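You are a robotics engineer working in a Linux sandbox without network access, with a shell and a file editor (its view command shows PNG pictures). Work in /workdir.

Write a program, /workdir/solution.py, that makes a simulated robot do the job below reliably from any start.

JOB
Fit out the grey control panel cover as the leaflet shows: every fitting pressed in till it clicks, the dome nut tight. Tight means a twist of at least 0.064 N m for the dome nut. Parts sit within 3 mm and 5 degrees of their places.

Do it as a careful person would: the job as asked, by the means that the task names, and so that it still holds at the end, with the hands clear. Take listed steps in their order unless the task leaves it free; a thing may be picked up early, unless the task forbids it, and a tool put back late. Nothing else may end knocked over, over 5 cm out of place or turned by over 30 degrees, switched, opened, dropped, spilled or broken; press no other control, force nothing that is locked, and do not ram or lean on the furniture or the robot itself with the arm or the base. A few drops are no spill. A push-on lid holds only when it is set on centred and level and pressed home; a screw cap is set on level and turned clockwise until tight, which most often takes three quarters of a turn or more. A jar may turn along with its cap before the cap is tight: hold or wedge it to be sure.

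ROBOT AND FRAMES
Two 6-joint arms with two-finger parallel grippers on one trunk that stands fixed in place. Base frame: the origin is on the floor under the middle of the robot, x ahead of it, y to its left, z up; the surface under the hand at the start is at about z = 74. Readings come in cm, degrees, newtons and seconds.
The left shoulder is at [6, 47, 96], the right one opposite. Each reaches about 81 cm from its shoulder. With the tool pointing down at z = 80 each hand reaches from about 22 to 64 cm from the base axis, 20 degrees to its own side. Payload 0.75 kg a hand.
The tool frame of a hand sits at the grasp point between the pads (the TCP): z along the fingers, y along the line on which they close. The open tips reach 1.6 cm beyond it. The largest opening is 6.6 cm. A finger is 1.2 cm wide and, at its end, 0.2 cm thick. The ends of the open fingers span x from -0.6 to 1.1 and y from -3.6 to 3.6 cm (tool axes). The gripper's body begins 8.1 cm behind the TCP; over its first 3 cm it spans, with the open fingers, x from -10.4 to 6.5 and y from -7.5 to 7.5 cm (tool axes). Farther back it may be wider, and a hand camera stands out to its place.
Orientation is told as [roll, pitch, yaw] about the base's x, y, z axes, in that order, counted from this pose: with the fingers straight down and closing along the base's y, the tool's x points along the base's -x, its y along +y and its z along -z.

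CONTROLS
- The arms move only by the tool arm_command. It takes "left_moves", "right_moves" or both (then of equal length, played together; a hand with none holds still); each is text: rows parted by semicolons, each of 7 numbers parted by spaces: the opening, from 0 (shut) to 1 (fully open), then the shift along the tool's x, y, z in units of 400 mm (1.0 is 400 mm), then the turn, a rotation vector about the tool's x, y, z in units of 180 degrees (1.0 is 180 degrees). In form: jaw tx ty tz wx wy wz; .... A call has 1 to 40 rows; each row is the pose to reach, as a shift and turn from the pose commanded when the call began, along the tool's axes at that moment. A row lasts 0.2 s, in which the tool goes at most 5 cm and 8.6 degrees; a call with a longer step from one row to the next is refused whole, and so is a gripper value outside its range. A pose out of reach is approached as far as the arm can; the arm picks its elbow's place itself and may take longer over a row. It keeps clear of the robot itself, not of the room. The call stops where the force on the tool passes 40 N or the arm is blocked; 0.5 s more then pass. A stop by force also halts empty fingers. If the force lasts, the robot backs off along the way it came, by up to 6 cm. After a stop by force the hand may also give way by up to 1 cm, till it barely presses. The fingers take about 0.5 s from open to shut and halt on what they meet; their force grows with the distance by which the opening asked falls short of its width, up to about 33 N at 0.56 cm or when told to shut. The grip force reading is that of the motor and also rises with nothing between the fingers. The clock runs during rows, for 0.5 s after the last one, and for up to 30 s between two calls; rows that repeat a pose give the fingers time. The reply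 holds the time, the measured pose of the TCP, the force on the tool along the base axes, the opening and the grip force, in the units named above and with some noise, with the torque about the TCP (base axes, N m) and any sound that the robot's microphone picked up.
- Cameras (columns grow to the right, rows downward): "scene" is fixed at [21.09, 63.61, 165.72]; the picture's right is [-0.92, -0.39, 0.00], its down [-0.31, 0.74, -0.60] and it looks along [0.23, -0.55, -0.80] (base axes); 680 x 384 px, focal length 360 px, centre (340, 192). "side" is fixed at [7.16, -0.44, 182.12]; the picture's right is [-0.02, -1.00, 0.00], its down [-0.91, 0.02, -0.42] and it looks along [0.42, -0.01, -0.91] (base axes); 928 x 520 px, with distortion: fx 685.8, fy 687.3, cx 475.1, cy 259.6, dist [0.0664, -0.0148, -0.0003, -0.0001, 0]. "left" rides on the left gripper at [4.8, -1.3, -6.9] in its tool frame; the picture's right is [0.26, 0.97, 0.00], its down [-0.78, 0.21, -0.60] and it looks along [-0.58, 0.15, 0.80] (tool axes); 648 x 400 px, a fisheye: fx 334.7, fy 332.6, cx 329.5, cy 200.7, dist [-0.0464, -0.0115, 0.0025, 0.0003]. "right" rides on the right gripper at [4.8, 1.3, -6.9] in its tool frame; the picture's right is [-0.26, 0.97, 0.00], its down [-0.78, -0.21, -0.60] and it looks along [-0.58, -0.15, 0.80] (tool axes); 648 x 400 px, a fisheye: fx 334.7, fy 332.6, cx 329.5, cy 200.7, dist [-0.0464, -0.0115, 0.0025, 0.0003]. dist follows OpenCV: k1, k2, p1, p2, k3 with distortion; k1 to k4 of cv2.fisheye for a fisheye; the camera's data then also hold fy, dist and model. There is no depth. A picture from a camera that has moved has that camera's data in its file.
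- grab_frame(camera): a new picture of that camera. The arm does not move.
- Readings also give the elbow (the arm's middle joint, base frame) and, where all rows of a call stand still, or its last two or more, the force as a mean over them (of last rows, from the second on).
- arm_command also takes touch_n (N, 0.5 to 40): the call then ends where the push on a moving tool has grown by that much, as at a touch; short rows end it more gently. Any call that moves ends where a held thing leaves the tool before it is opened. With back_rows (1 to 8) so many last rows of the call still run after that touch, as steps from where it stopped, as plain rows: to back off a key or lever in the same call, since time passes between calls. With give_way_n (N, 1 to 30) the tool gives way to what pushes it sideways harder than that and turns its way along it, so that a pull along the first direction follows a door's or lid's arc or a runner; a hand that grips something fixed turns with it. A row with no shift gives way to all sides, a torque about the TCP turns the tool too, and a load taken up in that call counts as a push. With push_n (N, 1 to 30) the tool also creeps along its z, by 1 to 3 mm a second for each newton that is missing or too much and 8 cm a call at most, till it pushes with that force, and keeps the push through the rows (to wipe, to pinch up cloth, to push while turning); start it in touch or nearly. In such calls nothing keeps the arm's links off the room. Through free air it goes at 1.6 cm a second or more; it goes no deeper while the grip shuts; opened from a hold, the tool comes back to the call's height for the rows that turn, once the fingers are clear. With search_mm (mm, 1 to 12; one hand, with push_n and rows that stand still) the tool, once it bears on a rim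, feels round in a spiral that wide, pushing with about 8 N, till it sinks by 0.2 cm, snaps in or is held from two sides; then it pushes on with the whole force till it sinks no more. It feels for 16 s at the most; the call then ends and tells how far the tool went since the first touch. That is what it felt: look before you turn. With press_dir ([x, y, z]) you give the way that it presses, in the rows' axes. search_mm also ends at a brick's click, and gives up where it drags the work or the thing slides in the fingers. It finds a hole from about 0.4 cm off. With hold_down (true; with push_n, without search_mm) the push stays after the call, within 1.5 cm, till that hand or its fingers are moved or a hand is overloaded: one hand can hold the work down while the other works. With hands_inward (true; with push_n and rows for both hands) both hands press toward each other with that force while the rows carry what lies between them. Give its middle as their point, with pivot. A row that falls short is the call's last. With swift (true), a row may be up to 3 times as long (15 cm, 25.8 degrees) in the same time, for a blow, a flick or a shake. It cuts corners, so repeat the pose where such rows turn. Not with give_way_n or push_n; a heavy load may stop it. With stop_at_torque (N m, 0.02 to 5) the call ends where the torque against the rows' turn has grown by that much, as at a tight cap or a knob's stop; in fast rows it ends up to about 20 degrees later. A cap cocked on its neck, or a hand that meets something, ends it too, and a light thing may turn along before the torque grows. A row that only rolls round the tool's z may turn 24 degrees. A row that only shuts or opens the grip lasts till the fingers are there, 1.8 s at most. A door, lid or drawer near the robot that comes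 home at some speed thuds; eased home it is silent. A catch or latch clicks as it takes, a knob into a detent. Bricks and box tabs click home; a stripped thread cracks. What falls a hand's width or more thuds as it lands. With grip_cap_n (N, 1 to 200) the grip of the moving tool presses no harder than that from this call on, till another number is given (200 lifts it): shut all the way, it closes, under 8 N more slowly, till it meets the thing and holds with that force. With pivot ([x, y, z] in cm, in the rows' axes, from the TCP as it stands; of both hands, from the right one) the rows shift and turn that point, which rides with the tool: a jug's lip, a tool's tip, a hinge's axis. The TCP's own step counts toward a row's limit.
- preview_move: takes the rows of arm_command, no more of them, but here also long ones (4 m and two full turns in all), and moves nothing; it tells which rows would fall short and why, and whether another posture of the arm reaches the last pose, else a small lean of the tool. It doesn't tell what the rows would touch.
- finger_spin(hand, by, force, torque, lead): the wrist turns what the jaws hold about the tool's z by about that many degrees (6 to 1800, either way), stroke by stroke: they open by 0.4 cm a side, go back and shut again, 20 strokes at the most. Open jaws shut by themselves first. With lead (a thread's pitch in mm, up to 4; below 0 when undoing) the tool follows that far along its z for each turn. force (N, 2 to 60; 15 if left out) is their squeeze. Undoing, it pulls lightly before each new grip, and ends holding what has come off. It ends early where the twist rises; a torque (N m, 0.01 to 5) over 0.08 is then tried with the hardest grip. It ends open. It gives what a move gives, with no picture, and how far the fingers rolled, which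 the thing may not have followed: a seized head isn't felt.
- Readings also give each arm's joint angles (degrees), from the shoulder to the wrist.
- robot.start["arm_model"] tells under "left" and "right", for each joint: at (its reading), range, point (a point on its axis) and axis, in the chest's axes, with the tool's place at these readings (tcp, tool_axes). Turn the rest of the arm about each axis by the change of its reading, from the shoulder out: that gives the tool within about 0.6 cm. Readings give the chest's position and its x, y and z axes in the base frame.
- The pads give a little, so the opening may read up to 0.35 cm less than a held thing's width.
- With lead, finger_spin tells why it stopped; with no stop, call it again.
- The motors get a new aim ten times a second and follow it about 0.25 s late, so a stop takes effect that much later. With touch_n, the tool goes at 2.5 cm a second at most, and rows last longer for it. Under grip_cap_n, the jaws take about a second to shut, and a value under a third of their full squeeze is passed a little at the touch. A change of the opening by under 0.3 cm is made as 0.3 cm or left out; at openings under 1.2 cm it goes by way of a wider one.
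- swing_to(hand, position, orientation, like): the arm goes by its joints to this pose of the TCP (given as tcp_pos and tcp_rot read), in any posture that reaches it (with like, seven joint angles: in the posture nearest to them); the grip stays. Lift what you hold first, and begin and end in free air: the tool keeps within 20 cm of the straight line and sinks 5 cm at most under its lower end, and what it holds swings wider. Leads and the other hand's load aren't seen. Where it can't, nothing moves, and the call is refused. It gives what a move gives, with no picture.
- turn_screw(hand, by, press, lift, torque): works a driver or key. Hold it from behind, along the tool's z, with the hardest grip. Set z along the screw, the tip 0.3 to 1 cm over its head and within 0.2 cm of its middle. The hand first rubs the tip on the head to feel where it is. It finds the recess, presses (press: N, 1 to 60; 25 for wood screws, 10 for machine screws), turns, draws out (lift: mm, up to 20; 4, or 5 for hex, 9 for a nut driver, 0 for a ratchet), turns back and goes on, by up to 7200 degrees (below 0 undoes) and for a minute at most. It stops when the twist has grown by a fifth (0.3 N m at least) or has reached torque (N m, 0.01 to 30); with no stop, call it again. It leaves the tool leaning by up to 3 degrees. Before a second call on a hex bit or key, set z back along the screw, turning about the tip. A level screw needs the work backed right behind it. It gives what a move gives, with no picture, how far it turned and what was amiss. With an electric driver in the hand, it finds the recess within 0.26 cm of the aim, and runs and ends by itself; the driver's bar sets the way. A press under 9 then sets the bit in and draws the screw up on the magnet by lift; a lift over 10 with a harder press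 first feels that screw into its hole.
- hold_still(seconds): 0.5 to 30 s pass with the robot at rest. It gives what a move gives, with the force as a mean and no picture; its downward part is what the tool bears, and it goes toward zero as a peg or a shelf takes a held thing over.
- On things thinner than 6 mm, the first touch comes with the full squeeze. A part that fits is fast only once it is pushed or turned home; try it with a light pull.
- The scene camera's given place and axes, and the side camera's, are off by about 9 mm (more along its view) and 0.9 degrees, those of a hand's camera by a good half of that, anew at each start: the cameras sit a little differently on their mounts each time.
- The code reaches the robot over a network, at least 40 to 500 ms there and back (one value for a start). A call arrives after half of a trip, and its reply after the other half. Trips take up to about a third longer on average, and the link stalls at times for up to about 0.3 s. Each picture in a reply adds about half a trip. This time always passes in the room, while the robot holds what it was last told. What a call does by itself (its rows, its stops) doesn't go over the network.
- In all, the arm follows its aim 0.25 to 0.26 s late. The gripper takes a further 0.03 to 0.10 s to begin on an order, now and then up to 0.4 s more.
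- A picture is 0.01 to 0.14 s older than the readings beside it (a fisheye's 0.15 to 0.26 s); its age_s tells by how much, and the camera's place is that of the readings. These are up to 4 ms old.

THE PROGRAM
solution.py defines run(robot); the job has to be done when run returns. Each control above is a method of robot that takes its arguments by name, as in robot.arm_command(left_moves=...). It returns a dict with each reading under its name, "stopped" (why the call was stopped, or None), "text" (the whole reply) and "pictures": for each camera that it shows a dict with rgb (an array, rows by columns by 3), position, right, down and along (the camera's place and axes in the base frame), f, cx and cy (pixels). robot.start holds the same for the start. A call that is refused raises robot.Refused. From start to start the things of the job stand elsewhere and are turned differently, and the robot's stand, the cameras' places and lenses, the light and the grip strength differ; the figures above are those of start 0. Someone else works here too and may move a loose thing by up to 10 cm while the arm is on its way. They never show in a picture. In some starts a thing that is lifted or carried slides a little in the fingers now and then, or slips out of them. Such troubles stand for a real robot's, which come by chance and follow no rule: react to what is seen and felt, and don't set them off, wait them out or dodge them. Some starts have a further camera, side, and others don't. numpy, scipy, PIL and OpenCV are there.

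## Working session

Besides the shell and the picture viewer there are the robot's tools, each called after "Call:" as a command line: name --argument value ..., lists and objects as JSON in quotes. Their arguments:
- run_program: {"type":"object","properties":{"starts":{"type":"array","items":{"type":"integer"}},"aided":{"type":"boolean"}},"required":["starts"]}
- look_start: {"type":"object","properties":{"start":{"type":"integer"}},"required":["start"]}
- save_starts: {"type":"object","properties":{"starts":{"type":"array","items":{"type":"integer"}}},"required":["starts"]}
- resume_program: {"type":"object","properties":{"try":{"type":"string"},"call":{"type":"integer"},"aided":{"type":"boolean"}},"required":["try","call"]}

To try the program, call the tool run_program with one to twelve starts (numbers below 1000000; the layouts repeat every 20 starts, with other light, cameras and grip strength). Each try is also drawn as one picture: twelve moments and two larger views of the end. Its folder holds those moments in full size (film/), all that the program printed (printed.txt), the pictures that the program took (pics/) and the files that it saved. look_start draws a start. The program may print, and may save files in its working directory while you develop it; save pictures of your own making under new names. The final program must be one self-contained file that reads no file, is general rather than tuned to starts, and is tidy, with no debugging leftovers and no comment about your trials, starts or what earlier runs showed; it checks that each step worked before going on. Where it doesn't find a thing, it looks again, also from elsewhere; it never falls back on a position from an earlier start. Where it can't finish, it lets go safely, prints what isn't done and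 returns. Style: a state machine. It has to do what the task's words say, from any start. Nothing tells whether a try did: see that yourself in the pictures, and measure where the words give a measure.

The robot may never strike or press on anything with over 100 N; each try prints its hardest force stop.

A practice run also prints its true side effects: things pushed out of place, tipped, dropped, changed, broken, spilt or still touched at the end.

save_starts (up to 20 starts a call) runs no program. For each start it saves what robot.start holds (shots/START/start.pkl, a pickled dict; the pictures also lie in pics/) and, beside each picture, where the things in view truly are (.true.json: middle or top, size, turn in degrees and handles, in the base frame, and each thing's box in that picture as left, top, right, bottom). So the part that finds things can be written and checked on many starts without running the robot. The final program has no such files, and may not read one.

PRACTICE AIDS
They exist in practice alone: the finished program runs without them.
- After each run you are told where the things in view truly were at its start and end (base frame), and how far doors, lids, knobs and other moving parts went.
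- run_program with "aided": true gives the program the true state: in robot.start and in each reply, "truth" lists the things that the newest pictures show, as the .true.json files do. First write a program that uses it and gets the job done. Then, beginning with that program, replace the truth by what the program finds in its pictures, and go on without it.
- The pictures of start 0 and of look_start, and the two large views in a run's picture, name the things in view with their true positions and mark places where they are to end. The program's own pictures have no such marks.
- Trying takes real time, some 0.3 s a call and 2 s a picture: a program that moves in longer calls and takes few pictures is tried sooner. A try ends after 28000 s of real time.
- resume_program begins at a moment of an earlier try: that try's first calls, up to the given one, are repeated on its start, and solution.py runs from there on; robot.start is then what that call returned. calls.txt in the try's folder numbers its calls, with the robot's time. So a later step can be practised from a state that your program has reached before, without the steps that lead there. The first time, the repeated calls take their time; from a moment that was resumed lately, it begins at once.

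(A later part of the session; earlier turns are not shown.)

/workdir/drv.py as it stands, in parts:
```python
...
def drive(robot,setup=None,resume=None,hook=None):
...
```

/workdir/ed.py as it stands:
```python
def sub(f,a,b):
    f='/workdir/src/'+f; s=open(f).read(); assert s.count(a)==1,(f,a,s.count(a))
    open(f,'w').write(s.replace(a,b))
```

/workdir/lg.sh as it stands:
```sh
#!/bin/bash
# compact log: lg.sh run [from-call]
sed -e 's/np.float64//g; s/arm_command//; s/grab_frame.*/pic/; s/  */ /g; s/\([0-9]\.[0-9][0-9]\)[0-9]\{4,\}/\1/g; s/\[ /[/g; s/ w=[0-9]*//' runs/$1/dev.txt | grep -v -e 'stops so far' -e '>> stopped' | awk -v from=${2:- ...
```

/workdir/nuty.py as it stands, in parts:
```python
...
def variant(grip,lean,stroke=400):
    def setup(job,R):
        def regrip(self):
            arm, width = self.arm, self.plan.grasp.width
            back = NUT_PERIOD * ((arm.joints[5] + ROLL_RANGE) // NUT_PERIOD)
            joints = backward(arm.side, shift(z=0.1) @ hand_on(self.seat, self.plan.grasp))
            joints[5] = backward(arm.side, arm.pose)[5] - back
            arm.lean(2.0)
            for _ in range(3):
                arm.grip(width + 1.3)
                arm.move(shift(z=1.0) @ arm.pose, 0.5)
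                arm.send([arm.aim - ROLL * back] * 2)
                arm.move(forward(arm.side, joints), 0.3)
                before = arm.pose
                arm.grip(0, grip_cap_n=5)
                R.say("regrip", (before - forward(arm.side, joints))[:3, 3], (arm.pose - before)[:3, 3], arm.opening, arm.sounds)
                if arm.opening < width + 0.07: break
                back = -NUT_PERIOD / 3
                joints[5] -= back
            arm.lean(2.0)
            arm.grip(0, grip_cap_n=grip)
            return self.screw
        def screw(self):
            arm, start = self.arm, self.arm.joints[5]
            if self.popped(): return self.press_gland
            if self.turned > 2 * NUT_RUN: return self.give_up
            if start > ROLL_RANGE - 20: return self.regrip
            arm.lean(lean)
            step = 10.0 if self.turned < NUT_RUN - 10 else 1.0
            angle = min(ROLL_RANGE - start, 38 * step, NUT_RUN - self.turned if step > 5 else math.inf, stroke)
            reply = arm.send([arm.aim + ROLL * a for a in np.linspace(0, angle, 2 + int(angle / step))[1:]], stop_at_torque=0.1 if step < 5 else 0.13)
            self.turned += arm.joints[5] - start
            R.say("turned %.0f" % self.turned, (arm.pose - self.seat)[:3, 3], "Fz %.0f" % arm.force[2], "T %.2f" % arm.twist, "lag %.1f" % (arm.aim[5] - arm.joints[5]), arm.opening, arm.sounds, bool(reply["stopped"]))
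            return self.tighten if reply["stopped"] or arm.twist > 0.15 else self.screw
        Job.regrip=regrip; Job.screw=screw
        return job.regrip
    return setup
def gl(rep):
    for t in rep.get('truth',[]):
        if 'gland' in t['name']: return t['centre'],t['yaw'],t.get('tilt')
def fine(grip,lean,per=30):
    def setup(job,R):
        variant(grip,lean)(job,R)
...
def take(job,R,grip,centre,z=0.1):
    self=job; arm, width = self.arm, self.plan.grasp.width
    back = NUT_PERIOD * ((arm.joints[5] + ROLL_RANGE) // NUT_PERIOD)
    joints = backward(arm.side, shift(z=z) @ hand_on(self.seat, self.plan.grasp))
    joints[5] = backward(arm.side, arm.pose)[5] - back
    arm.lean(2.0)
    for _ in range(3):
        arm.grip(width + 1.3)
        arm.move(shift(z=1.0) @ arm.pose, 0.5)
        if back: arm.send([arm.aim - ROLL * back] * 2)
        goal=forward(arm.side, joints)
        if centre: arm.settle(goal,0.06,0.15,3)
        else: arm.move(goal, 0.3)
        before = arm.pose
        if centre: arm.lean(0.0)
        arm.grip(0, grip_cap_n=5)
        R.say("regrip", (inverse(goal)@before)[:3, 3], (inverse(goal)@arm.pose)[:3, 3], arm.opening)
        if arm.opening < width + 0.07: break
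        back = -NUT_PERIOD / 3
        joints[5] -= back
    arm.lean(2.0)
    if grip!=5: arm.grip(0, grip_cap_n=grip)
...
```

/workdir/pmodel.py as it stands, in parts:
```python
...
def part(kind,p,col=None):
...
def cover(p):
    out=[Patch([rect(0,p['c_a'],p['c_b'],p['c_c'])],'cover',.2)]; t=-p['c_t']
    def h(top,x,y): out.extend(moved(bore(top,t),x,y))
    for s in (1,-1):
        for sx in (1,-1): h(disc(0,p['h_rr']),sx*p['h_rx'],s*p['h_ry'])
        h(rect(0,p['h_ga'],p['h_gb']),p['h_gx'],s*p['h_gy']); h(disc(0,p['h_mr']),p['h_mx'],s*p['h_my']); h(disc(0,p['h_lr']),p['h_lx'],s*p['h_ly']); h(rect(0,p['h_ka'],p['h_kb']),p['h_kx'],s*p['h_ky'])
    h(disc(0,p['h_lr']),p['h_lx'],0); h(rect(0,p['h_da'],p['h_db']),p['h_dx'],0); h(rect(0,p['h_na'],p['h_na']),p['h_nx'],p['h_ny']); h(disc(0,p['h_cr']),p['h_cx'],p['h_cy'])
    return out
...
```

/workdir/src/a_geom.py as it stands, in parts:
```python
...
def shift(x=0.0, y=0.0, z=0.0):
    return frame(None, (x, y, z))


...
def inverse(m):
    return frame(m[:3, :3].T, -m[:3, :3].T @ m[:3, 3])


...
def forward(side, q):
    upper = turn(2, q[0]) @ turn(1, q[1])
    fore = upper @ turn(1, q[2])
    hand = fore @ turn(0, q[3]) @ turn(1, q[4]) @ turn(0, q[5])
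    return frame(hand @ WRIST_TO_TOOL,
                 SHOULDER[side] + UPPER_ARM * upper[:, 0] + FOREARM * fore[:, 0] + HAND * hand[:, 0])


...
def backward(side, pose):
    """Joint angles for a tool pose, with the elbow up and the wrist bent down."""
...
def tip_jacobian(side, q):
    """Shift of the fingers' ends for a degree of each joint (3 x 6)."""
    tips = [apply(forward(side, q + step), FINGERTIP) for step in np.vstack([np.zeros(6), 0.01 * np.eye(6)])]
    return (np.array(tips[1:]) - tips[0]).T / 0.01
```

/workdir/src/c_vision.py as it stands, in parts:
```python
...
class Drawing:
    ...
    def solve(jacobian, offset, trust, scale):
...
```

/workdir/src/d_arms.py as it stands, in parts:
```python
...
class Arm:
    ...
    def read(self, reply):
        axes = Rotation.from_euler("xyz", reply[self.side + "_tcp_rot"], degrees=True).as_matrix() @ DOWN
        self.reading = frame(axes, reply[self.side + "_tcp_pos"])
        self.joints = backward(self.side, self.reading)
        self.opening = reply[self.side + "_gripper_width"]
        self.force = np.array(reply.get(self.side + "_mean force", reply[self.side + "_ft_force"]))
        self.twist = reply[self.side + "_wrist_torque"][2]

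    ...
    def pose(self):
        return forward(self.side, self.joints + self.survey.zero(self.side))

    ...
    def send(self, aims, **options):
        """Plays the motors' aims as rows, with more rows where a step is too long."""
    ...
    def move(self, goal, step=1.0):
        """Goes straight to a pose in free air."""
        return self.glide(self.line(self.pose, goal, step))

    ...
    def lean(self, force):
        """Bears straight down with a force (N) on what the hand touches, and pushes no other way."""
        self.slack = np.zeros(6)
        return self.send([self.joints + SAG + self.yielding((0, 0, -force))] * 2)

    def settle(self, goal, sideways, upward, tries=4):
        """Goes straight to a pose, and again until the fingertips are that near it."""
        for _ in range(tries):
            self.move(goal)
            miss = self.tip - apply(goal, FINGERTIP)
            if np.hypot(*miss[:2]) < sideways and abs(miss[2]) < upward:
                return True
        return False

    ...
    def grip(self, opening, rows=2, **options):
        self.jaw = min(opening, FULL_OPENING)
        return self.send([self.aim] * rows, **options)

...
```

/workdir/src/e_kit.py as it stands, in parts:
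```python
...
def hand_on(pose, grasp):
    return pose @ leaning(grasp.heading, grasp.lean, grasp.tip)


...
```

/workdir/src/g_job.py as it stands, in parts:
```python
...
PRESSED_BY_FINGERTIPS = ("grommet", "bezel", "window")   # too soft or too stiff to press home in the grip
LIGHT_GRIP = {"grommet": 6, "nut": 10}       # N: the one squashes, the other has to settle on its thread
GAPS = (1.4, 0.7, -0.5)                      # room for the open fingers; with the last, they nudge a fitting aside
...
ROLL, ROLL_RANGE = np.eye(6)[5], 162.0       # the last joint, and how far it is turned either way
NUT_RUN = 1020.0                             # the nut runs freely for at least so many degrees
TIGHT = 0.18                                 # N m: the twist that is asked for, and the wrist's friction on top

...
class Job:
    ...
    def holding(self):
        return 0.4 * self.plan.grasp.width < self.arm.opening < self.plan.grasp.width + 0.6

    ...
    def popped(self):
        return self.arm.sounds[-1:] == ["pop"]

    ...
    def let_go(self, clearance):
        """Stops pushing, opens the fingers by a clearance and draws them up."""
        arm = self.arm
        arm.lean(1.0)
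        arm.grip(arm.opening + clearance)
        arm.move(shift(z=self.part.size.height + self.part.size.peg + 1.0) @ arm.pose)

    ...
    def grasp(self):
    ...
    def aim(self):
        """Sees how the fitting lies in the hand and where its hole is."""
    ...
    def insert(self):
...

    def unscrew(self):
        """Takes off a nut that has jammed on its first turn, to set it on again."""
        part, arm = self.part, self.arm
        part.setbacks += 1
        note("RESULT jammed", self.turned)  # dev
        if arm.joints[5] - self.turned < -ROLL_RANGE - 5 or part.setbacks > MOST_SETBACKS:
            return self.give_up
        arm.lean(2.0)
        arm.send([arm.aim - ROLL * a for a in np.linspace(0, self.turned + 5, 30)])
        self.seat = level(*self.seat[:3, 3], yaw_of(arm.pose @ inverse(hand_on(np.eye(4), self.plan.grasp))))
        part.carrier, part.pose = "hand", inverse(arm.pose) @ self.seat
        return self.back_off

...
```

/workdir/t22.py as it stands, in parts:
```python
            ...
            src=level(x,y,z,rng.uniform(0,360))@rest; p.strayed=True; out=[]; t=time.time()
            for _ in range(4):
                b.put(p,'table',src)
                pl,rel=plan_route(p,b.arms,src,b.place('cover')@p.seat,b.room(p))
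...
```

```bash
cd /workdir; W=230 ./lg.sh 040_start200 | grep -v '^#\|heard\|force\|on gland' | head -90
```

```text
 regrip [0.07 0.04 -0.05] [0.2 0.03 -0.03] 2.46
 EXP first ('ok', [[0.04, -0.14, 1.86], [-0.23, -0.01, 1.8], [-0.01, 0.28, 1.73], [0.03, -0.0, 1.71]], 'Fz 3')
 regrip [0.08 0.01 -0.03] [0.03 0.09 0.1 ] 2.46
 EXP 8 7 False 319 ok [[-0.08, -0.07, 1.92], [-0.25, -0.0, 1.81], [-0.11, 0.23, 1.79], [-0.03, 0.04, 1.72]] Fz 4
 back pop@2 [[-0.04, 0.05, 1.73], [-0.11, 0.16, 1.76], [-0.2, 0.0, 1.75], [-0.15, -0.03, 1.79]] Fz 1
 RESULT gland again True 387
 regrip [-0.04 -0.01 -0.09] [0.03 0.04 -0.16] 2.46
 EXP 8 7 True 387 ok [[-0.06, -0.02, 2.16], [-0.15, 0.1, 2.06], [-0.06, 0.23, 2.05], [-0.03, 0.07, 2.01]] Fz 4
 back ok [[-0.04, 0.06, 2.02], [-0.05, 0.17, 2.02], [-0.14, 0.04, 2.02], [-0.08, -0.04, 2.05]] Fz 1
 regrip [-0.17 -0.08 0.12] [-0.08 0. 0.09] 2.46
 EXP 5 4 True 380 ok [[-0.03, 0.08, 1.93], [-0.06, 0.09, 1.89], [-0.05, 0.1, 1.83], [-0.05, 0.09, 1.81]] Fz 1
 back ok [[-0.05, 0.09, 1.8], [-0.06, 0.11, 1.82], [-0.07, 0.09, 1.85], [-0.06, 0.09, 1.87]] Fz 1
 regrip [0.01 -0.07 0.04] [0.04 -0.01 -0.01] 2.46
 EXP 14 12 True 380 ok [[-0.02, -0.02, 1.97], [-0.17, 0.07, 1.89], [-0.01, 0.21, 1.85], [0.04, 0.07, 1.78]] Fz 6
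 back ok [[0.05, 0.07, 1.79], [-0.01, 0.18, 1.79], [-0.13, 0.05, 1.81], [-0.05, -0.06, 1.84]] Fz 2
 regrip [-0.14 -0.01 0.13] [-0.05 0.01 0.11] 2.48
 EXP 200 18 True 380 ok [[-0.04, 0.04, 1.86], [-0.07, 0.05, 1.77], [-0.07, 0.11, 1.69], [-0.07, 0.07, 1.61]] Fz 10
 back pop@0 [[-0.09, 0.07, 1.65], [-0.09, 0.09, 1.66]] Fz 4
 RESULT gland again True 522
 regrip [0.28 -0.2 -0.37] [0.47 0.01 -0.36] 2.48
 EXP 8 7 False 522 pop@0 [[-0.04, -0.47, 2.37], [-0.3, -0.09, 2.17]] Fz 7
 RESULT gland again True 568
 regrip [0.03 -0.04 -0.17] [0.21 -0.01 -0.07] 2.46
 regrip [0.02 0.02 0.01] [0.01 0.02 -0.01] 2.46
 EXP 8 7 True 568 ok [[-0.04, 0.01, 2.01], [-0.11, 0.07, 1.95], [-0.05, 0.14, 1.93], [-0.05, 0.03, 1.87]] Fz 2
 back ok [[-0.06, 0.03, 1.86], [-0.09, 0.1, 1.87], [-0.17, 0.05, 1.88], [-0.13, -0.0, 1.9]] Fz 1
 regrip [0.15 -0.08 -0.06] [0.25 0.03 -0.11] 2.46
 EXP 5 4 True 560 pop@0 [[0.01, -0.27, 2.11], [-0.18, -0.07, 2.03]] Fz 4
 RESULT gland again True 613
 regrip [0.04 0.03 0.07] [0.02 0.03 0.1 ] 2.46
 regrip [0.01 -0.06 -0.01] [0.1 -0.03 -0.05] 2.46
 EXP 14 12 True 613 ok [[0.03, -0.15, 2.02], [-0.12, 0.06, 1.9], [0.02, 0.2, 1.82], [0.08, 0.05, 1.75]] Fz 7
 back ok [[0.08, 0.06, 1.77], [0.05, 0.16, 1.76], [-0.09, 0.03, 1.78], [-0.01, -0.07, 1.8]] Fz 3
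 regrip [0.01 0.02 -0.04] [0.01 0.01 -0.05] 2.46
 EXP 200 18 True 605 ok [[-0.07, -0.01, 2.01], [-0.16, 0.09, 1.9], [-0.05, 0.16, 1.83], [-0.01, 0.06, 1.75]] Fz 12
 back pop@2 [[-0.01, 0.06, 1.78], [-0.07, 0.17, 1.78], [-0.14, 0.06, 1.8], [-0.09, 0.01, 1.86]] Fz 4
 RESULT gland again True 657
 regrip [-0.03 -0.04 -0.1 ] [-0.04 0.04 0.1 ] 2.46
 EXP 8 7 False 657 ok [[-0.06, 0.03, 1.89], [-0.1, 0.07, 1.82], [-0.07, 0.11, 1.76], [-0.13, 0.06, 1.75]] Fz 4
 back ok [[-0.14, 0.05, 1.75], [-0.17, 0.11, 1.77], [-0.2, 0.07, 1.81], [-0.17, 0.05, 1.82]] Fz 3
 regrip [0.02 0.04 -0.01] [0.04 0.13 0.02] 2.46
 EXP 8 7 True 650 pop@2 [[-0.11, -0.08, 1.96], [-0.24, 0.07, 1.84], [-0.11, 0.2, 1.8], [-0.15, 0.05, 1.81]] Fz 2
 RESULT gland again True 883
 regrip [0.09 -0.12 -0.09] [0.3 -0.03 -0.08] 2.46
 regrip [0.04 -0.01 -0.03] [-0.01 0.01 -0.05] 2.46
 EXP 5 4 True 883 pop@2 [[-0.04, 0.03, 2.06], [-0.09, 0.06, 2.03], [-0.09, 0.16, 2.04], [1.19, 0.3, 2.44]] Fz -1
 RESULT gland again False 1109
 regrip [0.24 -0.09 -0.07] [0.24 0.03 -0.11] 2.48
 regrip [0.05 -0.09 -0.02] [0.06 -0.08 -0.06] 2.48
 RESULT gland again True 1154
 EXP 14 12 True 1154 pop@2 [[-0.2, 0.22, 1.32], [-0.42, 0.25, 1.21], [0.08, 1.05, 0.97], [1.64, 1.49, 1.46]] Fz 2
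 RESULT gland again False 1335
 regrip [-1.23 -0.79 -0.51] [-1.1 -0.42 -0.54] 2.77
 regrip [0.27 0.19 0.1 ] [0.25 0.16 0.34] 2.48
 regrip [0.35 -0.05 -0.3 ] [0.33 0.03 -0.24] 2.48
 RESULT gland again False 1410
 EXP 200 18 True 1410 ok [[-1.36, -0.81, 0.17], [-2.37, -0.31, 0.17]] Fz 25
 RESULT gland again False 1420
 regrip [0.07 -0.03 -0.08] [0.15 -0.05 -0.07] 2.5
 Traceback (most recent call last):
 File "/workdir/drv.py", line 11, in drive
 if setup: state=setup(job,R) or state
 ~~~~~^^^^^^^
 File "/workdir/nuty.py", line 102, in setup
 raise StopIteration
StopIteration
```

```bash
cd /workdir && cat ed.py && grep -n "NUT_PERIOD" src/*.py | head -3 && python3 - <<'EOF'
import re
p='/workdir/src/g_job.py'; s=open(p).read()
a=s.index('    def regrip(self):'); b=s.index('    def unscrew(self):')
s=s[:a]+'''    def regrip(self):
        """Winds the wrist back and takes the nut afresh: gently, square on its flats and true to
        its axis, since a hand that circles round the nut works the gland out of the cover."""
        arm, width, drift = self.arm, self.plan.grasp.width, 0.05
        back = NUT_PERIOD * ((arm.joints[5] + ROLL_RANGE) // NUT_PERIOD)
        joints = backward(arm.side, shift(z=0.1) @ hand_on(self.seat, self.plan.grasp))
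        joints[5] = backward(arm.side, arm.pose)[5] - back
        for attempt in range(6):
            goal = forward(arm.side, joints)
            arm.lean(2.0)
            arm.grip(width + 1.3)
            arm.move(shift(z=goal[2, 3] + 0.9 - arm.pose[2, 3]) @ arm.pose, 0.5)
            if back:
                arm.send([arm.aim - ROLL * back] * 2)
            arm.settle(goal @ shift(x=-drift), 0.15, 0.2, 2)
            before = arm.pose  # dev
            arm.grip(0, grip_cap_n=5)
            arm.lean(2.0)
            off = (inverse(goal) @ arm.pose)[0, 3]
            note("regrip", (inverse(goal) @ before)[:3, 3], (inverse(goal) @ arm.pose)[:3, 3], arm.opening, arm.sounds)  # dev
            square = abs(arm.opening - width) < 0.07
            if square and abs(off) < 0.1 + 0.02 * attempt:
                break
            back, drift = 0.0 if square else -NUT_PERIOD / 3, np.clip(drift + 0.4 * off, -0.2, 0.2)
            joints[5] -= back
        if not self.holding():
            self.let_go(1.4)
            return self.give_up if self.turned else self.seek
        arm.grip(0, grip_cap_n=LIGHT_GRIP["nut"])
        return self.screw

    def screw(self):
        """Turns the nut clockwise by up to one flat, slowly when it is nearly home."""
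        arm, start = self.arm, self.arm.joints[5]
        if self.popped():
            return self.press_gland
        if self.turned > 2 * NUT_RUN:
            return self.give_up
        if start > ROLL_RANGE - 20:
            return self.regrip
        if self.turned < NUT_RUN - 10:
            step, angle, limit = 10.0, min(NUT_PERIOD, NUT_RUN - self.turned), 0.13
        else:
            step, angle, limit = 1.0, 36.0, 0.1
        angle = min(angle, ROLL_RANGE - start)
        arm.lean(8.0)
        angles = np.linspace(0, angle, 2 + int(angle / step))[1:]
        reply = arm.send([arm.aim + ROLL * a for a in angles], stop_at_torque=limit)
        self.turned += arm.joints[5] - start
        across = arm.pose[:3, 1] * (1, 1, 0)                     # along this line the pads feel the nut's axis
        self.seat = shift(*(0.7 * across * ((arm.pose - self.seat)[:3, 3] @ across))) @ self.seat
        note("turned %.0f" % self.turned, (arm.pose - self.seat)[:3, 3], self.seat[:2, 3], "Fz %.0f" % arm.force[2], "T %.2f" % arm.twist, "lag %.1f" % (arm.aim[5] - arm.joints[5]), arm.opening, arm.sounds, bool(reply["stopped"]))  # dev
        return self.tighten if reply["stopped"] or arm.twist > 0.15 else self.screw

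    def tighten(self):
        """Turns on in small steps until the wrist feels well over the twist that is asked for."""
        arm, start, felt = self.arm, self.arm.joints[5], 0
        arm.lean(8.0)
        while felt < 2 and arm.aim[5] < start + 8:
            arm.send([arm.aim + ROLL * (0.0 if felt else 0.8)] * 3)
            felt = felt + 1 if arm.twist > TIGHT else 0
            note("twist", arm.twist, "lag %.2f" % (arm.aim[5] - arm.joints[5]), "moved %.2f" % (arm.joints[5] - start), arm.opening)  # dev
        self.turned += arm.joints[5] - start
        if felt < 2 or self.popped():
            return self.screw
        if self.turned < NUT_RUN - 200:
            return self.unscrew
        self.let_go(1.4)
        self.part.done = not self.popped()
        note("RESULT nut", self.part.done, "%.0f" % self.turned, arm.sounds)  # dev
        return self.choose if self.part.done else self.regrip

'''+s[b:]
s=s.replace('''LIGHT_GRIP = {"grommet": 6, "nut": 10}       # N: the one squashes, the other has to settle on its thread''','''LIGHT_GRIP = {"grommet": 6, "nut": 11}       # N: the one squashes, the other must not lever on the gland''')
open(p,'w').write(s)
EOF
cat > solution.py <<'EOF'
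import sys; sys.path.insert(0,'/workdir')
from nuty import *
def run(robot): drive(robot,resume='/workdir/runs/037_start200/st/469_regrip.pkl',hook=until_done)
EOF
```

```text
def sub(f,a,b):
    f='/workdir/src/'+f; s=open(f).read(); assert s.count(a)==1,(f,a,s.count(a))
    open(f,'w').write(s.replace(a,b))
src/e_kit.py:22:NUT_PERIOD = 45                              # the fingers sit square on the nut every so many degrees
src/e_kit.py:84:            for heading in np.arange(NUT_PERIOD / 2, 360, NUT_PERIOD) if lean == 0 else ():
src/g_job.py:505:        back = NUT_PERIOD * ((arm.joints[5] + ROLL_RANGE) // NUT_PERIOD)
```

Call:
resume_program --try "037_start200" --call 469

```text
start 200: the program ran to its end; ended at 1637 s after 310 calls; force stops 2, the hardest at 57 N; side effects: none; picture: runs/041_start200/film.png
truly, at the start (base frame, cm): stop collar middle [51.7, -39.4, 76.2], turned -89.0 degrees; display bezel middle [58.4, 46.4, 76.2], turned -90.0 degrees; vent grille middle [58.4, 35.9, 76.2], turned -90.0 degrees; vent grille middle [59.4, -27.0, 76.2], turned -89.0 degrees; lamp lens middle [52.3, -25.6, 76.4], turned -89.0 degrees; lamp lens middle [51.3, 34.5, 76.4], turned -90.0 degrees; lamp lens middle [51.4, 40.0, 76.4], turned -90.0 degrees; push key middle [46.0, 35.5, 76.2], turned -90.0 degrees; push key middle [47.1, -26.8, 76.2], turned -89.0 degrees; rubber grommet middle [51.4, 47.0, 76.2], turned -90.0 degrees; rubber grommet middle [52.5, -31.6, 76.2], turned -89.0 degrees; cable gland middle [45.7, 42.0, 76.5], turned -90.0 degrees; push rivet middle [41.0, 35.0, 76.0], turned -90.0 degrees; push rivet middle [40.9, 40.0, 76.0], turned -90.0 degrees; push rivet middle [42.0, -26.4, 76.0], turned -89.0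 degrees; push rivet middle [42.2, -31.4, 76.0], turned -89.0 degrees
truly, at the end (base frame, cm): stop collar middle [48.2, -4.0, 79.2], turned -80.0 degrees; display bezel middle [58.8, 5.0, 79.2], turned -90.0 degrees; vent grille middle [58.7, 14.5, 79.2], turned -90.0 degrees; vent grille middle [58.8, -4.5, 79.2], turned -90.0 degrees; lamp lens middle [52.8, 9.5, 79.4], turned -31.0 degrees; lamp lens middle [52.8, 5.0, 79.4], turned -120.0 degrees; lamp lens middle [52.8, 0.5, 79.4], turned -124.0 degrees; push key middle [47.2, 7.6, 79.2], turned -90.0 degrees; push key middle [47.2, 2.4, 79.3], turned -90.0 degrees; rubber grommet middle [53.4, -8.5, 79.3], turned -72.0 degrees; cable gland middle [48.1, 14.0, 79.6], turned -90.0 degrees; push rivet middle [61.1, 19.8, 79.1], turned -99.0 degrees; push rivet middle [45.5, 19.8, 79.1], turned -110.0 degrees; push rivet middle [61.2, -9.8, 79.1], turned -60.0 degrees; push rivet middle [45.6, -9.8, 79.1], turned -70.0 degrees; display module middle [58.8, 5.0, 80.0], turned -90.0 degrees
crashed
```

```bash
cd /workdir; W=230 ./lg.sh 041_start200 | grep -v '^#\|heard\|force\|on gland\|== screw' | head -70
```

```text
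 == regrip
 regrip [0.07 0.02 -0.09] [0.29 0.01 -0.08] 2.46 []
 regrip [-0.28 0.05 0.16] [-0.32 0.02 0.18] 2.48 []
 regrip [-0.04 -0.09 -0.1 ] [0.01 -0.01 -0.09] 2.46 []
 turned 44 [-0.02 0. 2.06] [48.06 14.76] Fz 7 T -0.03 lag 0.5 2.44 [] False
 turned 89 [-0.05 -0.02 2.07] [48.05 14.77] Fz 5 T 0.06 lag 0.6 2.44 [] False
 turned 133 [-0.08 0.03 2.03] [48.06 14.78] Fz 4 T 0.07 lag 0.7 2.46 [] False
 turned 178 [-0.04 0.06 1.98] [48.05 14.78] Fz 5 T 0.01 lag 0.4 2.46 [] False
 turned 222 [0.02 0.09 1.97] [48.04 14.78] Fz 3 T 0.06 lag 0.6 2.46 [] False
 turned 267 [0.05 0.04 1.95] [48.03 14.8 ] Fz 4 T -0.04 lag 0.5 2.44 [] False
 turned 311 [-0.01 -0.01 1.91] [48.03 14.77] Fz 5 T -0.01 lag 0.3 2.46 [] False
 == regrip
 regrip [-0.06 -0.02 -0.01] [-0.13 0.02 0.15] 2.48 []
 regrip [-0.06 -0.01 -0.11] [-0.18 0.06 0.15] 2.48 []
 regrip [-0.21 0.2 0.23] [-0.35 0.04 0.37] 2.48 []
 regrip [0.17 -0.17 0.03] [0.23 0.04 0.06] 2.46 []
 regrip [0.16 -0.02 -0.09] [0.26 0.01 -0.09] 2.46 []
 regrip [0. -0. -0.15] [-0.1 0.06 0.01] 2.46 []
 turned 356 [-0.03 0.03 1.97] [47.94 14.79] Fz 2 T 0.05 lag 0.3 2.44 [] False
 turned 401 [0.01 0.02 1.95] [47.93 14.8 ] Fz 4 T 0.01 lag 0.3 2.44 [] False
 turned 446 [-0. 0. 1.9] [47.93 14.8 ] Fz 4 T 0.14 lag 0.2 2.46 [] False
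 turned 490 [0. -0.01 1.86] [47.92 14.8 ] Fz 5 T 0.04 lag 0.3 2.46 [] False
 turned 535 [-0. -0.02 1.85] [47.92 14.8 ] Fz 6 T 0.06 lag 0.4 2.44 [] False
 turned 579 [-0.01 -0.01 1.84] [47.93 14.79] Fz 5 T 0.04 lag 0.5 2.44 [] False
 turned 624 [-0.01 -0.01 1.79] [47.93 14.77] Fz 6 T 0.03 lag 0.6 2.46 [] False
 == regrip
 regrip [-0.01 0.09 0.09] [-0.11 0. 0.31] 2.46 []
 regrip [-0.07 -0.08 0.01] [-0.09 -0.02 0.14] 2.46 []
 turned 669 [0.05 0.05 1.85] [47.91 14.79] Fz 1 T 0.01 lag 0.3 2.44 [] False
 turned 713 [0.04 -0.01 1.8 ] [47.91 14.79] Fz 5 T 0.02 lag 0.2 2.44 [] False
 turned 758 [0.02 -0.04 1.76] [47.9 14.79] Fz 4 T 0.00 lag 0.1 2.44 [] False
 turned 803 [0. -0.04 1.69] [47.92 14.79] Fz 6 T -0.01 lag 0.3 2.46 [] False
 turned 848 [-0.04 -0.03 1.63] [47.93 14.78] Fz 5 T -0.01 lag 0.2 2.44 [] False
 turned 892 [-0.05 0. 1.59] [47.92 14.77] Fz 6 T 0.03 lag 0.3 2.46 [] False
 == regrip
 regrip [-0.13 0.04 -0.02] [-0.52 0.09 0.16] 2.48 ['pop']
 regrip [0.19 0.07 0.2 ] [0.12 0.08 0.22] 2.48 ['pop']
 == press_gland
 RESULT gland again True 928
 == regrip
 regrip [-0.03 0.01 -0.06] [-0.15 -0.01 0.2 ] 2.46 ['pop', 'snap']
 regrip [0. -0.05 -0.2 ] [0.08 -0.05 -0.15] 2.46 ['pop', 'snap']
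 turned 973 [-0.03 -0.04 2.11] [47.93 14.76] Fz 6 T 0.02 lag 0.3 2.44 ['pop', 'snap'] False
 turned 1018 [-0.06 0.01 2.01] [47.93 14.78] Fz 6 T 0.02 lag 0.1 2.44 ['pop', 'snap'] False
 turned 1054 [-0.06 0.05 1.95] [47.94 14.79] Fz 4 T 0.01 lag 0.3 2.44 ['pop', 'snap'] False
 turned 1083 [-0.05 0.12 1.87] [47.95 14.79] Fz 1 T -0.05 lag 0.0 2.46 ['pop', 'snap'] True
 == tighten
 twist 0.06 lag 1.19 moved -0.39 2.46
 twist 0.11 lag 1.36 moved 0.24 2.46
 twist 0.11 lag 1.55 moved 0.86 2.46
 twist 0.14 lag 1.30 moved 1.90 2.48
 twist 0.15 lag 1.65 moved 2.36 2.48
 twist 0.1 lag 1.30 moved 3.51 2.48
 twist 0.09 lag 1.37 moved 4.23 2.49
 twist 0.14 lag 1.01 moved 5.39 2.5
 twist 0.19 lag 1.49 moved 5.72 2.5
 twist 0.15 lag 1.39 moved 5.81 2.5
 twist 0.09 lag 1.22 moved 6.79 2.5
 turned 1122 [0.22 0.89 1.57] [47.95 14.79] Fz 1 T 0.00 lag 0.0 2.22 ['pop', 'snap'] True
 == tighten
 twist 0.12 lag 0.79 moved 0.01 2.21
 twist 0.14 lag 1.37 moved 0.22 2.21
 twist 0.2 lag 1.16 moved 1.24 2.21
 twist 0.18 lag 1.05 moved 1.34 2.21
 twist 0.0 lag -0.23 moved 3.43 2.06
 twist 0.07 lag -0.04 moved 4.03 2.04
 twist 0.05 lag 0.36 moved 4.44 2.02
 twist 0.05 lag -0.05 moved 5.65 1.93
 twist 0.04 lag 0.03 moved 6.37 1.81
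 twist 0.03 lag 0.32 moved 6.88 1.76
```

```bash
cd /workdir && sed -n '/def tip_jacobian/,/^$/p' src/*.py && python3 - <<'EOF'
from ed import sub
sub('d_arms.py','''    def settle(self, goal, sideways''','''    def trim(self, point):
        """Lets the arm rest and brings the TCP right over a point with the wrist, which has little friction."""
        self.lean(0.0)
        for _ in range(4):
            miss = (point - self.pose[:3, 3])[:2]
            if np.hypot(*miss) < 0.05:
                break
            bend = np.linalg.solve(tip_jacobian(self.side, self.joints)[:2, 3:5], miss)
            self.send([self.aim + np.r_[0, 0, 0, np.clip(bend, -1.5, 1.5), 0]] * 2)

    def settle(self, goal, sideways''')
sub('g_job.py','''        arm, width, drift = self.arm, self.plan.grasp.width, 0.05
''','''        arm, width = self.arm, self.plan.grasp.width
''')
sub('g_job.py','''        for attempt in range(6):
            goal''','''        for _ in range(4):
            goal''')
sub('g_job.py','''            arm.settle(goal @ shift(x=-drift), 0.15, 0.2, 2)
            before = arm.pose  # dev
            arm.grip(0, grip_cap_n=5)
            arm.lean(2.0)
            off = (inverse(goal) @ arm.pose)[0, 3]
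''','''            arm.move(goal, 0.3)
            note("down", (inverse(goal) @ arm.pose)[:3, 3])  # dev
            arm.trim(goal[:3, 3])
            before = arm.pose  # dev
            arm.grip(0, grip_cap_n=5)
''')
sub('g_job.py','''            if square and abs(off) < 0.1 + 0.02 * attempt:
                break
            back, drift = 0.0 if square else -NUT_PERIOD / 3, np.clip(drift + 0.4 * off, -0.2, 0.2)
''','''            if square and abs((inverse(goal) @ arm.pose)[0, 3]) < 0.15:
                break
            back = 0.0 if square else -NUT_PERIOD / 3
''')
sub('g_job.py','''        arm.grip(0, grip_cap_n=LIGHT_GRIP["nut"])
        return self.screw
''','''        return self.screw
''')
sub('g_job.py','''            step, angle, limit = 10.0, min(NUT_PERIOD, NUT_RUN - self.turned), 0.13
        else:
            step, angle, limit = 1.0, 36.0, 0.1
        angle = min(angle, ROLL_RANGE - start)
        arm.lean(8.0)
''','''            step, angle, limit, squeeze = 10.0, min(65.0, NUT_RUN - self.turned), 0.13, LIGHT_GRIP["nut"]
        else:
            step, angle, limit, squeeze = 1.0, 36.0, 0.1, 200
        angle = min(angle, ROLL_RANGE - start)
        arm.grip(0, grip_cap_n=squeeze)
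        arm.lean(8.0 if step > 5 else 14.0)
''')
sub('g_job.py','''        """Turns the nut clockwise by up to one flat, slowly when it is nearly home."""''','''        """Turns the nut on clockwise, bearing down on it: lightly held, then firmly and slowly near its end."""''')
sub('g_job.py','''        arm, start, felt = self.arm, self.arm.joints[5], 0
        arm.lean(8.0)
''','''        arm, start, felt = self.arm, self.arm.joints[5], 0
        arm.grip(0, grip_cap_n=200)
        arm.lean(12.0)
''')
EOF
cat > solution.py <<'EOF'
import sys; sys.path.insert(0,'/workdir')
from nuty import *
def run(robot): drive(robot,resume='/workdir/runs/037_start200/st/469_regrip.pkl',hook=until_done)
EOF
cat >> nuty.py <<'EOF'
def until_done(job,R,state):
    if state.__name__ in ('choose','give_up','seek','finish') or job.part.setbacks>3:
        R.say('END',state.__name__,job.arm.sounds); raise StopIteration
EOF
```

```text
def tip_jacobian(side, q):
    """Shift of the fingers' ends for a degree of each joint (3 x 6)."""
    tips = [apply(forward(side, q + step), FINGERTIP) for step in np.vstack([np.zeros(6), 0.01 * np.eye(6)])]
    return (np.array(tips[1:]) - tips[0]).T / 0.01
# ------------------------------------------------------------------ shapes
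# A fitting's frame lies in the middle of the face that it rests on, with z up
# and x as on its board. Boards and cover have theirs on their top face.
```

Call:
resume_program --try "037_start200" --call 469

```text
start 200: the program ran to its end; ended at 1303 s after 128 calls; force stops 0; side effects: none; picture: runs/042_start200/film.png
truly, at the start (base frame, cm): stop collar middle [51.7, -39.4, 76.2], turned -89.0 degrees; display bezel middle [58.4, 46.4, 76.2], turned -90.0 degrees; vent grille middle [58.4, 35.9, 76.2], turned -90.0 degrees; vent grille middle [59.4, -27.0, 76.2], turned -89.0 degrees; lamp lens middle [52.3, -25.6, 76.4], turned -89.0 degrees; lamp lens middle [51.3, 34.5, 76.4], turned -90.0 degrees; lamp lens middle [51.4, 40.0, 76.4], turned -90.0 degrees; push key middle [46.0, 35.5, 76.2], turned -90.0 degrees; push key middle [47.1, -26.8, 76.2], turned -89.0 degrees; rubber grommet middle [51.4, 47.0, 76.2], turned -90.0 degrees; rubber grommet middle [52.5, -31.6, 76.2], turned -89.0 degrees; cable gland middle [45.7, 42.0, 76.5], turned -90.0 degrees; push rivet middle [41.0, 35.0, 76.0], turned -90.0 degrees; push rivet middle [40.9, 40.0, 76.0], turned -90.0 degrees; push rivet middle [42.0, -26.4, 76.0], turned -89.0 degrees; push rivet middle [42.2, -31.4, 76.0], turned -89.0 degrees
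truly, at the end (base frame, cm): stop collar middle [48.0, -3.9, 79.2], turned -80.0 degrees; display bezel middle [58.6, 5.1, 79.2], turned -90.0 degrees; vent grille middle [58.6, 14.6, 79.2], turned -90.0 degrees; vent grille middle [58.6, -4.4, 79.2], turned -91.0 degrees; lamp lens middle [52.6, 9.6, 79.4], turned -31.0 degrees; lamp lens middle [52.6, 5.1, 79.4], turned -120.0 degrees; lamp lens middle [52.6, 0.6, 79.4], turned -124.0 degrees; push key middle [47.0, 7.7, 79.2], turned -90.0 degrees; push key middle [47.0, 2.5, 79.3], turned -90.0 degrees; rubber grommet middle [53.2, -8.4, 79.3], turned -72.0 degrees; cable gland middle [48.0, 14.1, 79.5], turned -90.0 degrees; push rivet middle [61.0, 19.9, 79.1], turned -99.0 degrees; push rivet middle [45.4, 19.9, 79.1], turned -110.0 degrees; push rivet middle [61.0, -9.7, 79.1], turned -60.0 degrees; push rivet middle [45.4, -9.7, 79.1], turned -70.0 degrees; display module middle [58.6, 5.1, 80.0], turned -90.0 degrees
crashed
```

```bash
cd /workdir; W=230 ./lg.sh 042_start200 | grep -v '^#\|heard\|force\|on gland\|== screw' | head -70
```

```text
 == regrip
 down [0.22 -0.04 -0.3 ]
 regrip [-0.11 -0.03 -0.16] [-0.11 0.04 -0.16] 2.46 []
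 turned 65 [-0.04 0.05 2.11] [47.99 14.83] Fz 5 T 0.03 lag 0.4 2.44 [] False
 turned 129 [-0.05 -0. 2.1 ] [47.98 14.8 ] Fz 4 T -0.02 lag 0.5 2.44 [] False
 turned 194 [-0.03 -0.02 2.04] [47.91 14.79] Fz 4 T 0.03 lag 0.4 2.46 [] False
 turned 259 [-0.04 -0.02 1.95] [47.91 14.8 ] Fz 4 T 0.02 lag 0.2 2.44 [] False
 turned 319 [-0.03 0. 1.9 ] [47.9 14.77] Fz 6 T 0.01 lag 0.5 2.46 [] False
 == regrip
 down [-0.06 0.08 0.13]
 regrip [0.02 -0.08 0.08] [0.05 -0.04 0.06] 2.46 []
 turned 384 [-0.02 -0.01 1.87] [47.89 14.77] Fz 6 T 0.03 lag 0.4 2.44 [] False
 turned 449 [-0.07 0.03 1.83] [47.9 14.8] Fz 5 T 0.05 lag 0.2 2.44 [] False
 turned 513 [-0.01 0.08 1.78] [47.9 14.8] Fz 4 T 0.00 lag 0.2 2.46 [] False
 turned 578 [0.09 0.07 1.75] [47.89 14.81] Fz 1 T 0.05 lag 0.4 2.44 [] False
 turned 634 [0.09 -0.04 1.71] [47.89 14.81] Fz 2 T 0.01 lag 0.5 2.46 [] False
 == regrip
 down [0.25 -0.17 -0.34]
 regrip [-0.07 0. -0.36] [-0.09 -0.06 -0.38] 2.46 []
 turned 699 [0.1 0.12 2.28] [47.88 14.81] Fz 7 T -0.01 lag 0.3 2.44 ['pop'] False
 == press_gland
 RESULT gland again True 703
 == regrip
 down [0.09 -0.02 -0.13]
 regrip [-0.12 0.07 -0.16] [0.02 -0.03 -0.19] 2.46 ['pop', 'snap']
 turned 767 [-0.01 -0. 2.13] [47.88 14.82] Fz 7 T 0.01 lag 0.4 2.44 ['pop', 'snap'] False
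 turned 832 [-0.05 0.04 2.07] [47.88 14.82] Fz 4 T 0.03 lag 0.3 2.44 ['pop', 'snap'] False
 turned 897 [0.01 0.06 2.03] [47.87 14.83] Fz 5 T 0.02 lag 0.5 2.44 ['pop', 'snap'] False
 turned 962 [0.07 0.01 2.03] [47.87 14.82] Fz 7 T 0.01 lag 0.3 2.44 ['pop', 'snap'] False
 turned 995 [0.06 -0.03 2. ] [47.87 14.81] Fz 6 T -0.03 lag 0.2 2.44 ['pop', 'snap'] False
 == regrip
 down [-0.03 0.01 -0.11]
 regrip [-0.02 -0. -0.12] [0.15 -0.04 -0.14] 2.46 ['pop', 'snap']
 turned 1020 [0.01 -0.12 2.07] [47.9 14.81] Fz 6 T 0.00 lag 0.2 2.44 ['pop', 'snap'] False
 turned 1056 [-0.11 -0.13 2.02] [47.89 14.82] Fz 12 T -0.04 lag 0.2 2.4 ['pop', 'snap'] False
 turned 1091 [-0.18 -0.05 1.95] [47.89 14.81] Fz 13 T 0.09 lag 0.6 2.4 ['pop', 'snap'] False
 turned 1095 [-0.21 -0.04 1.96] [47.89 14.81] Fz 1 T 0.03 lag 0.0 2.4 ['pop', 'snap'] True
 == tighten
 twist 0.13 lag 1.02 moved -0.22 2.4
 twist 0.2 lag 1.56 moved 0.04 2.4
 twist 0.13 lag 1.56 moved 0.04 2.4
 twist 0.21 lag 1.83 moved 0.57 2.4
 twist 0.19 lag 1.63 moved 0.78 2.4
 RESULT nut True 1095 ['pop', 'snap']
 == choose
 END choose ['pop', 'snap']
 Traceback (most recent call last):
 File "/workdir/drv.py", line 15, in drive
 if hook: state=hook(job,R,state) or state
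 ~~~~^^^^^^^^^^^^^
 File "/workdir/nuty.py", line 106, in until_done
 R.say('END',state.__name__,job.arm.sounds); raise StopIteration
 ^^^^^^^^^^^^^^^^^^^
StopIteration
```

```bash
cd /workdir && python3 - <<'EOF'
from ed import sub
sub('g_job.py','''        joints = backward(arm.side, shift(z=0.1) @ hand_on(self.seat, self.plan.grasp))
        joints[5] = backward(arm.side, arm.pose)[5] - back
''','''        sunk = NUT_PITCH * min(self.turned, NUT_RUN) / 360
        joints = backward(arm.side, shift(z=0.05 - sunk) @ hand_on(self.seat, self.plan.grasp))
        joints[5] = backward(arm.side, arm.pose)[5] - back
''')
sub('g_job.py','''            arm.move(shift(z=goal[2, 3] + 0.9 - arm.pose[2, 3]) @ arm.pose, 0.5)
''','''            arm.move(shift(z=goal[2, 3] + 1.2 - arm.pose[2, 3]) @ arm.pose, 0.5)
''')
sub('g_job.py','''            arm.move(goal, 0.3)
            note("down"''','''            arm.settle(goal, 0.4, 0.15, 3)
            note("down"''')
sub('g_job.py','''NUT_RUN = 1020.0                             # the nut runs freely for at least so many degrees
''','''NUT_RUN, NUT_PITCH = 1020.0, 0.15            # the nut runs freely for at least so many degrees; cm a turn
''')
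EOF
cat > solution.py <<'EOF'
import sys; sys.path.insert(0,'/workdir')
from nuty import *
def run(robot): drive(robot,resume='/workdir/runs/037_start212/st/412_regrip.pkl',hook=until_done)
EOF
```

```text
(no output)
```

Call:
resume_program --try "037_start212" --call 412

```text
start 212: the program ran to its end; ended at 1088 s after 146 calls; force stops 0; side effects: none; picture: runs/043_start212/film.png
truly, at the start (base frame, cm): stop collar middle [39.9, -36.9, 76.2], turned -107.0 degrees; display bezel middle [64.9, 43.4, 76.2], turned -89.0 degrees; vent grille middle [65.1, 32.9, 76.2], turned -89.0 degrees; vent grille middle [51.2, -27.7, 76.2], turned -107.0 degrees; lamp lens middle [45.0, -24.1, 76.4], turned -107.0 degrees; lamp lens middle [58.1, 31.3, 76.4], turned -89.0 degrees; lamp lens middle [58.0, 36.8, 76.4], turned -89.0 degrees; push key middle [52.8, 32.2, 76.2], turned -89.0 degrees; push key middle [39.6, -23.5, 76.2], turned -107.0 degrees; rubber grommet middle [57.9, 43.8, 76.2], turned -89.0 degrees; rubber grommet middle [43.2, -29.9, 76.2], turned -107.0 degrees; cable gland middle [52.3, 38.7, 76.5], turned -89.0 degrees; push rivet middle [47.8, 31.6, 76.0], turned -89.0 degrees; push rivet middle [47.5, 36.6, 76.0], turned -89.0 degrees; push rivet middle [35.0, -21.5, 76.0], turned -107.0 degrees; push rivet middle [33.5, -26.3, 76.0], turned -107.0 degrees
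truly, at the end (base frame, cm): stop collar middle [48.0, -3.9, 79.2], turned -90.0 degrees; display bezel middle [58.6, 5.1, 79.2], turned -90.0 degrees; vent grille middle [58.6, 14.6, 79.2], turned -90.0 degrees; vent grille middle [58.6, -4.4, 79.2], turned -90.0 degrees; lamp lens middle [52.6, 9.6, 79.4], turned -60.0 degrees; lamp lens middle [52.6, 5.1, 79.4], turned -111.0 degrees; lamp lens middle [52.6, 0.6, 79.4], turned -130.0 degrees; push key middle [47.0, 7.7, 79.2], turned -89.0 degrees; push key middle [47.0, 2.5, 79.2], turned -90.0 degrees; rubber grommet middle [53.2, 18.6, 79.3], turned -108.0 degrees; rubber grommet middle [53.2, -8.4, 79.3], turned -85.0 degrees; cable gland middle [48.0, 14.1, 79.5], turned -88.0 degrees; push rivet middle [61.0, 19.9, 79.1], turned -91.0 degrees; push rivet middle [45.4, 19.9, 79.1], turned -109.0 degrees; push rivet middle [61.0, -9.7, 79.1], turned -135.0 degrees; push rivet middle [45.4, -9.7, 79.1], turned -100.0 degrees
crashed
```

```bash
cd /workdir; W=230 ./lg.sh 043_start212 | grep -v '^#\|heard\|force\|on gland\|== screw' | head -70
```

```text
 == regrip
 down [0.02 0.06 0.03]
 regrip [-0.01 -0.01 -0.05] [0.16 -0.02 -0. ] 2.48 []
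 down [0.03 0.18 0.07]
 regrip [0.07 -0.09 -0.21] [-0.02 -0.03 -0.21] 2.48 []
 turned 65 [-0.05 0.03 2.14] [47.75 13.94] Fz 8 T 0.03 lag 0.2 2.44 [] False
 turned 130 [-0.07 0.11 2.1 ] [47.79 13.98] Fz 4 T 0.08 lag -0.1 2.44 [] False
 turned 195 [0.03 0.15 2.08] [47.73 14. ] Fz 4 T -0.01 lag -0.0 2.44 [] False
 turned 260 [-0.01 0.03 2.05] [47.72 14.08] Fz 4 T 0.01 lag 0.3 2.44 ['pop'] False
 == press_gland
 RESULT gland again True 219
 == regrip
 down [-0.15 -0.09 0.12]
 regrip [0.03 0. 0.08] [0.03 0.02 0.07] 2.48 ['pop', 'snap']
 turned 283 [-0.04 -0.02 1.76] [47.72 14.07] Fz 4 T 0.05 lag 0.4 2.44 ['pop', 'snap'] False
 turned 348 [-0.03 0.01 1.73] [47.71 14.06] Fz 5 T 0.00 lag -0.1 2.44 ['pop', 'snap'] False
 turned 413 [-0. 0.02 1.69] [47.69 14.06] Fz 7 T 0.01 lag 0.4 2.44 ['pop', 'snap'] False
 turned 478 [0.03 0.01 1.65] [47.68 14.07] Fz 6 T -0.02 lag 0.1 2.44 ['pop', 'snap'] False
 turned 513 [0.01 -0. 1.63] [47.69 14.08] Fz 2 T 0.05 lag 0.2 2.44 ['pop', 'snap'] False
 == regrip
 down [0.1 0.02 -0.06]
 regrip [-0.09 -0.05 -0.08] [-0.01 -0. -0.12] 2.48 ['pop', 'snap']
 turned 578 [0. 0.01 1.82] [47.68 14.09] Fz 5 T 0.02 lag 0.2 2.44 ['pop', 'snap'] False
 turned 643 [-0.02 -0.01 1.8 ] [47.66 14.05] Fz 1 T 0.09 lag 0.2 2.44 ['pop', 'snap'] False
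 turned 708 [-0.02 -0.04 1.75] [47.61 14.05] Fz 4 T -0.01 lag 0.0 2.44 ['pop', 'snap'] False
 turned 772 [-0.04 -0.02 1.7 ] [47.61 14.06] Fz 8 T 0.07 lag 0.3 2.44 ['pop', 'snap'] False
 turned 828 [-0.06 0.03 1.66] [47.61 14.07] Fz 4 T 0.00 lag 0.0 2.44 ['pop', 'snap'] False
 == regrip
 down [-0.01 -0.04 0.09]
 regrip [-0.03 -0.01 0.09] [0.01 -0. 0.07] 2.48 ['pop', 'snap']
 turned 893 [0. -0. 1.5] [47.61 14.06] Fz 6 T 0.03 lag 0.3 2.44 ['pop', 'snap'] False
 turned 958 [-0.01 0.01 1.48] [47.62 14.07] Fz 5 T 0.12 lag 0.2 2.44 ['pop', 'snap'] False
 turned 1020 [-0.01 0.04 1.45] [47.61 14.07] Fz 4 T 0.04 lag 0.4 2.44 ['pop', 'snap'] False
 turned 1056 [0.02 0.04 1.41] [47.61 14.08] Fz 11 T 0.03 lag 0.3 2.41 ['pop', 'snap'] False
 turned 1091 [0.06 0.04 1.4 ] [47.6 14.09] Fz 11 T 0.16 lag 0.6 2.41 ['pop', 'snap', 'pop'] False
 == tighten
 twist 0.11 lag 0.67 moved 0.23 2.41
 twist 0.1 lag 0.75 moved 0.94 2.41
 twist 0.19 lag 1.44 moved 1.06 2.41
 twist 0.13 lag 0.72 moved 1.78 2.41
 twist 0.23 lag 1.40 moved 1.89 2.41
 twist 0.2 lag 1.30 moved 2.00 2.41
 == press_gland
 RESULT gland again True 1073
 == regrip
 down [0.08 0.02 -0.04]
 regrip [0.06 0.01 -0.12] [0.04 -0.03 -0.14] 2.48 ['pop', 'snap', 'pop', 'snap']
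 turned 1092 [0.01 -0.04 1.65] [47.64 14.07] Fz 4 T 0.07 lag 0.0 2.41 ['pop', 'snap', 'pop', 'snap'] True
 == tighten
 twist 0.18 lag 0.66 moved 0.04 2.41
 twist 0.28 lag 1.29 moved 0.22 2.41
 twist 0.2 lag 0.98 moved 0.53 2.41
 RESULT nut True 1092 ['pop', 'snap', 'pop', 'snap']
 == choose
 END choose ['pop', 'snap', 'pop', 'snap']
 Traceback (most recent call last):
 File "/workdir/drv.py", line 15, in drive
 if hook: state=hook(job,R,state) or state
 ~~~~^^^^^^^^^^^^^
 File "/workdir/nuty.py", line 106, in until_done
 R.say('END',state.__name__,job.arm.sounds); raise StopIteration
 ^^^^^^^^^^^^^^^^^^^
StopIteration
```

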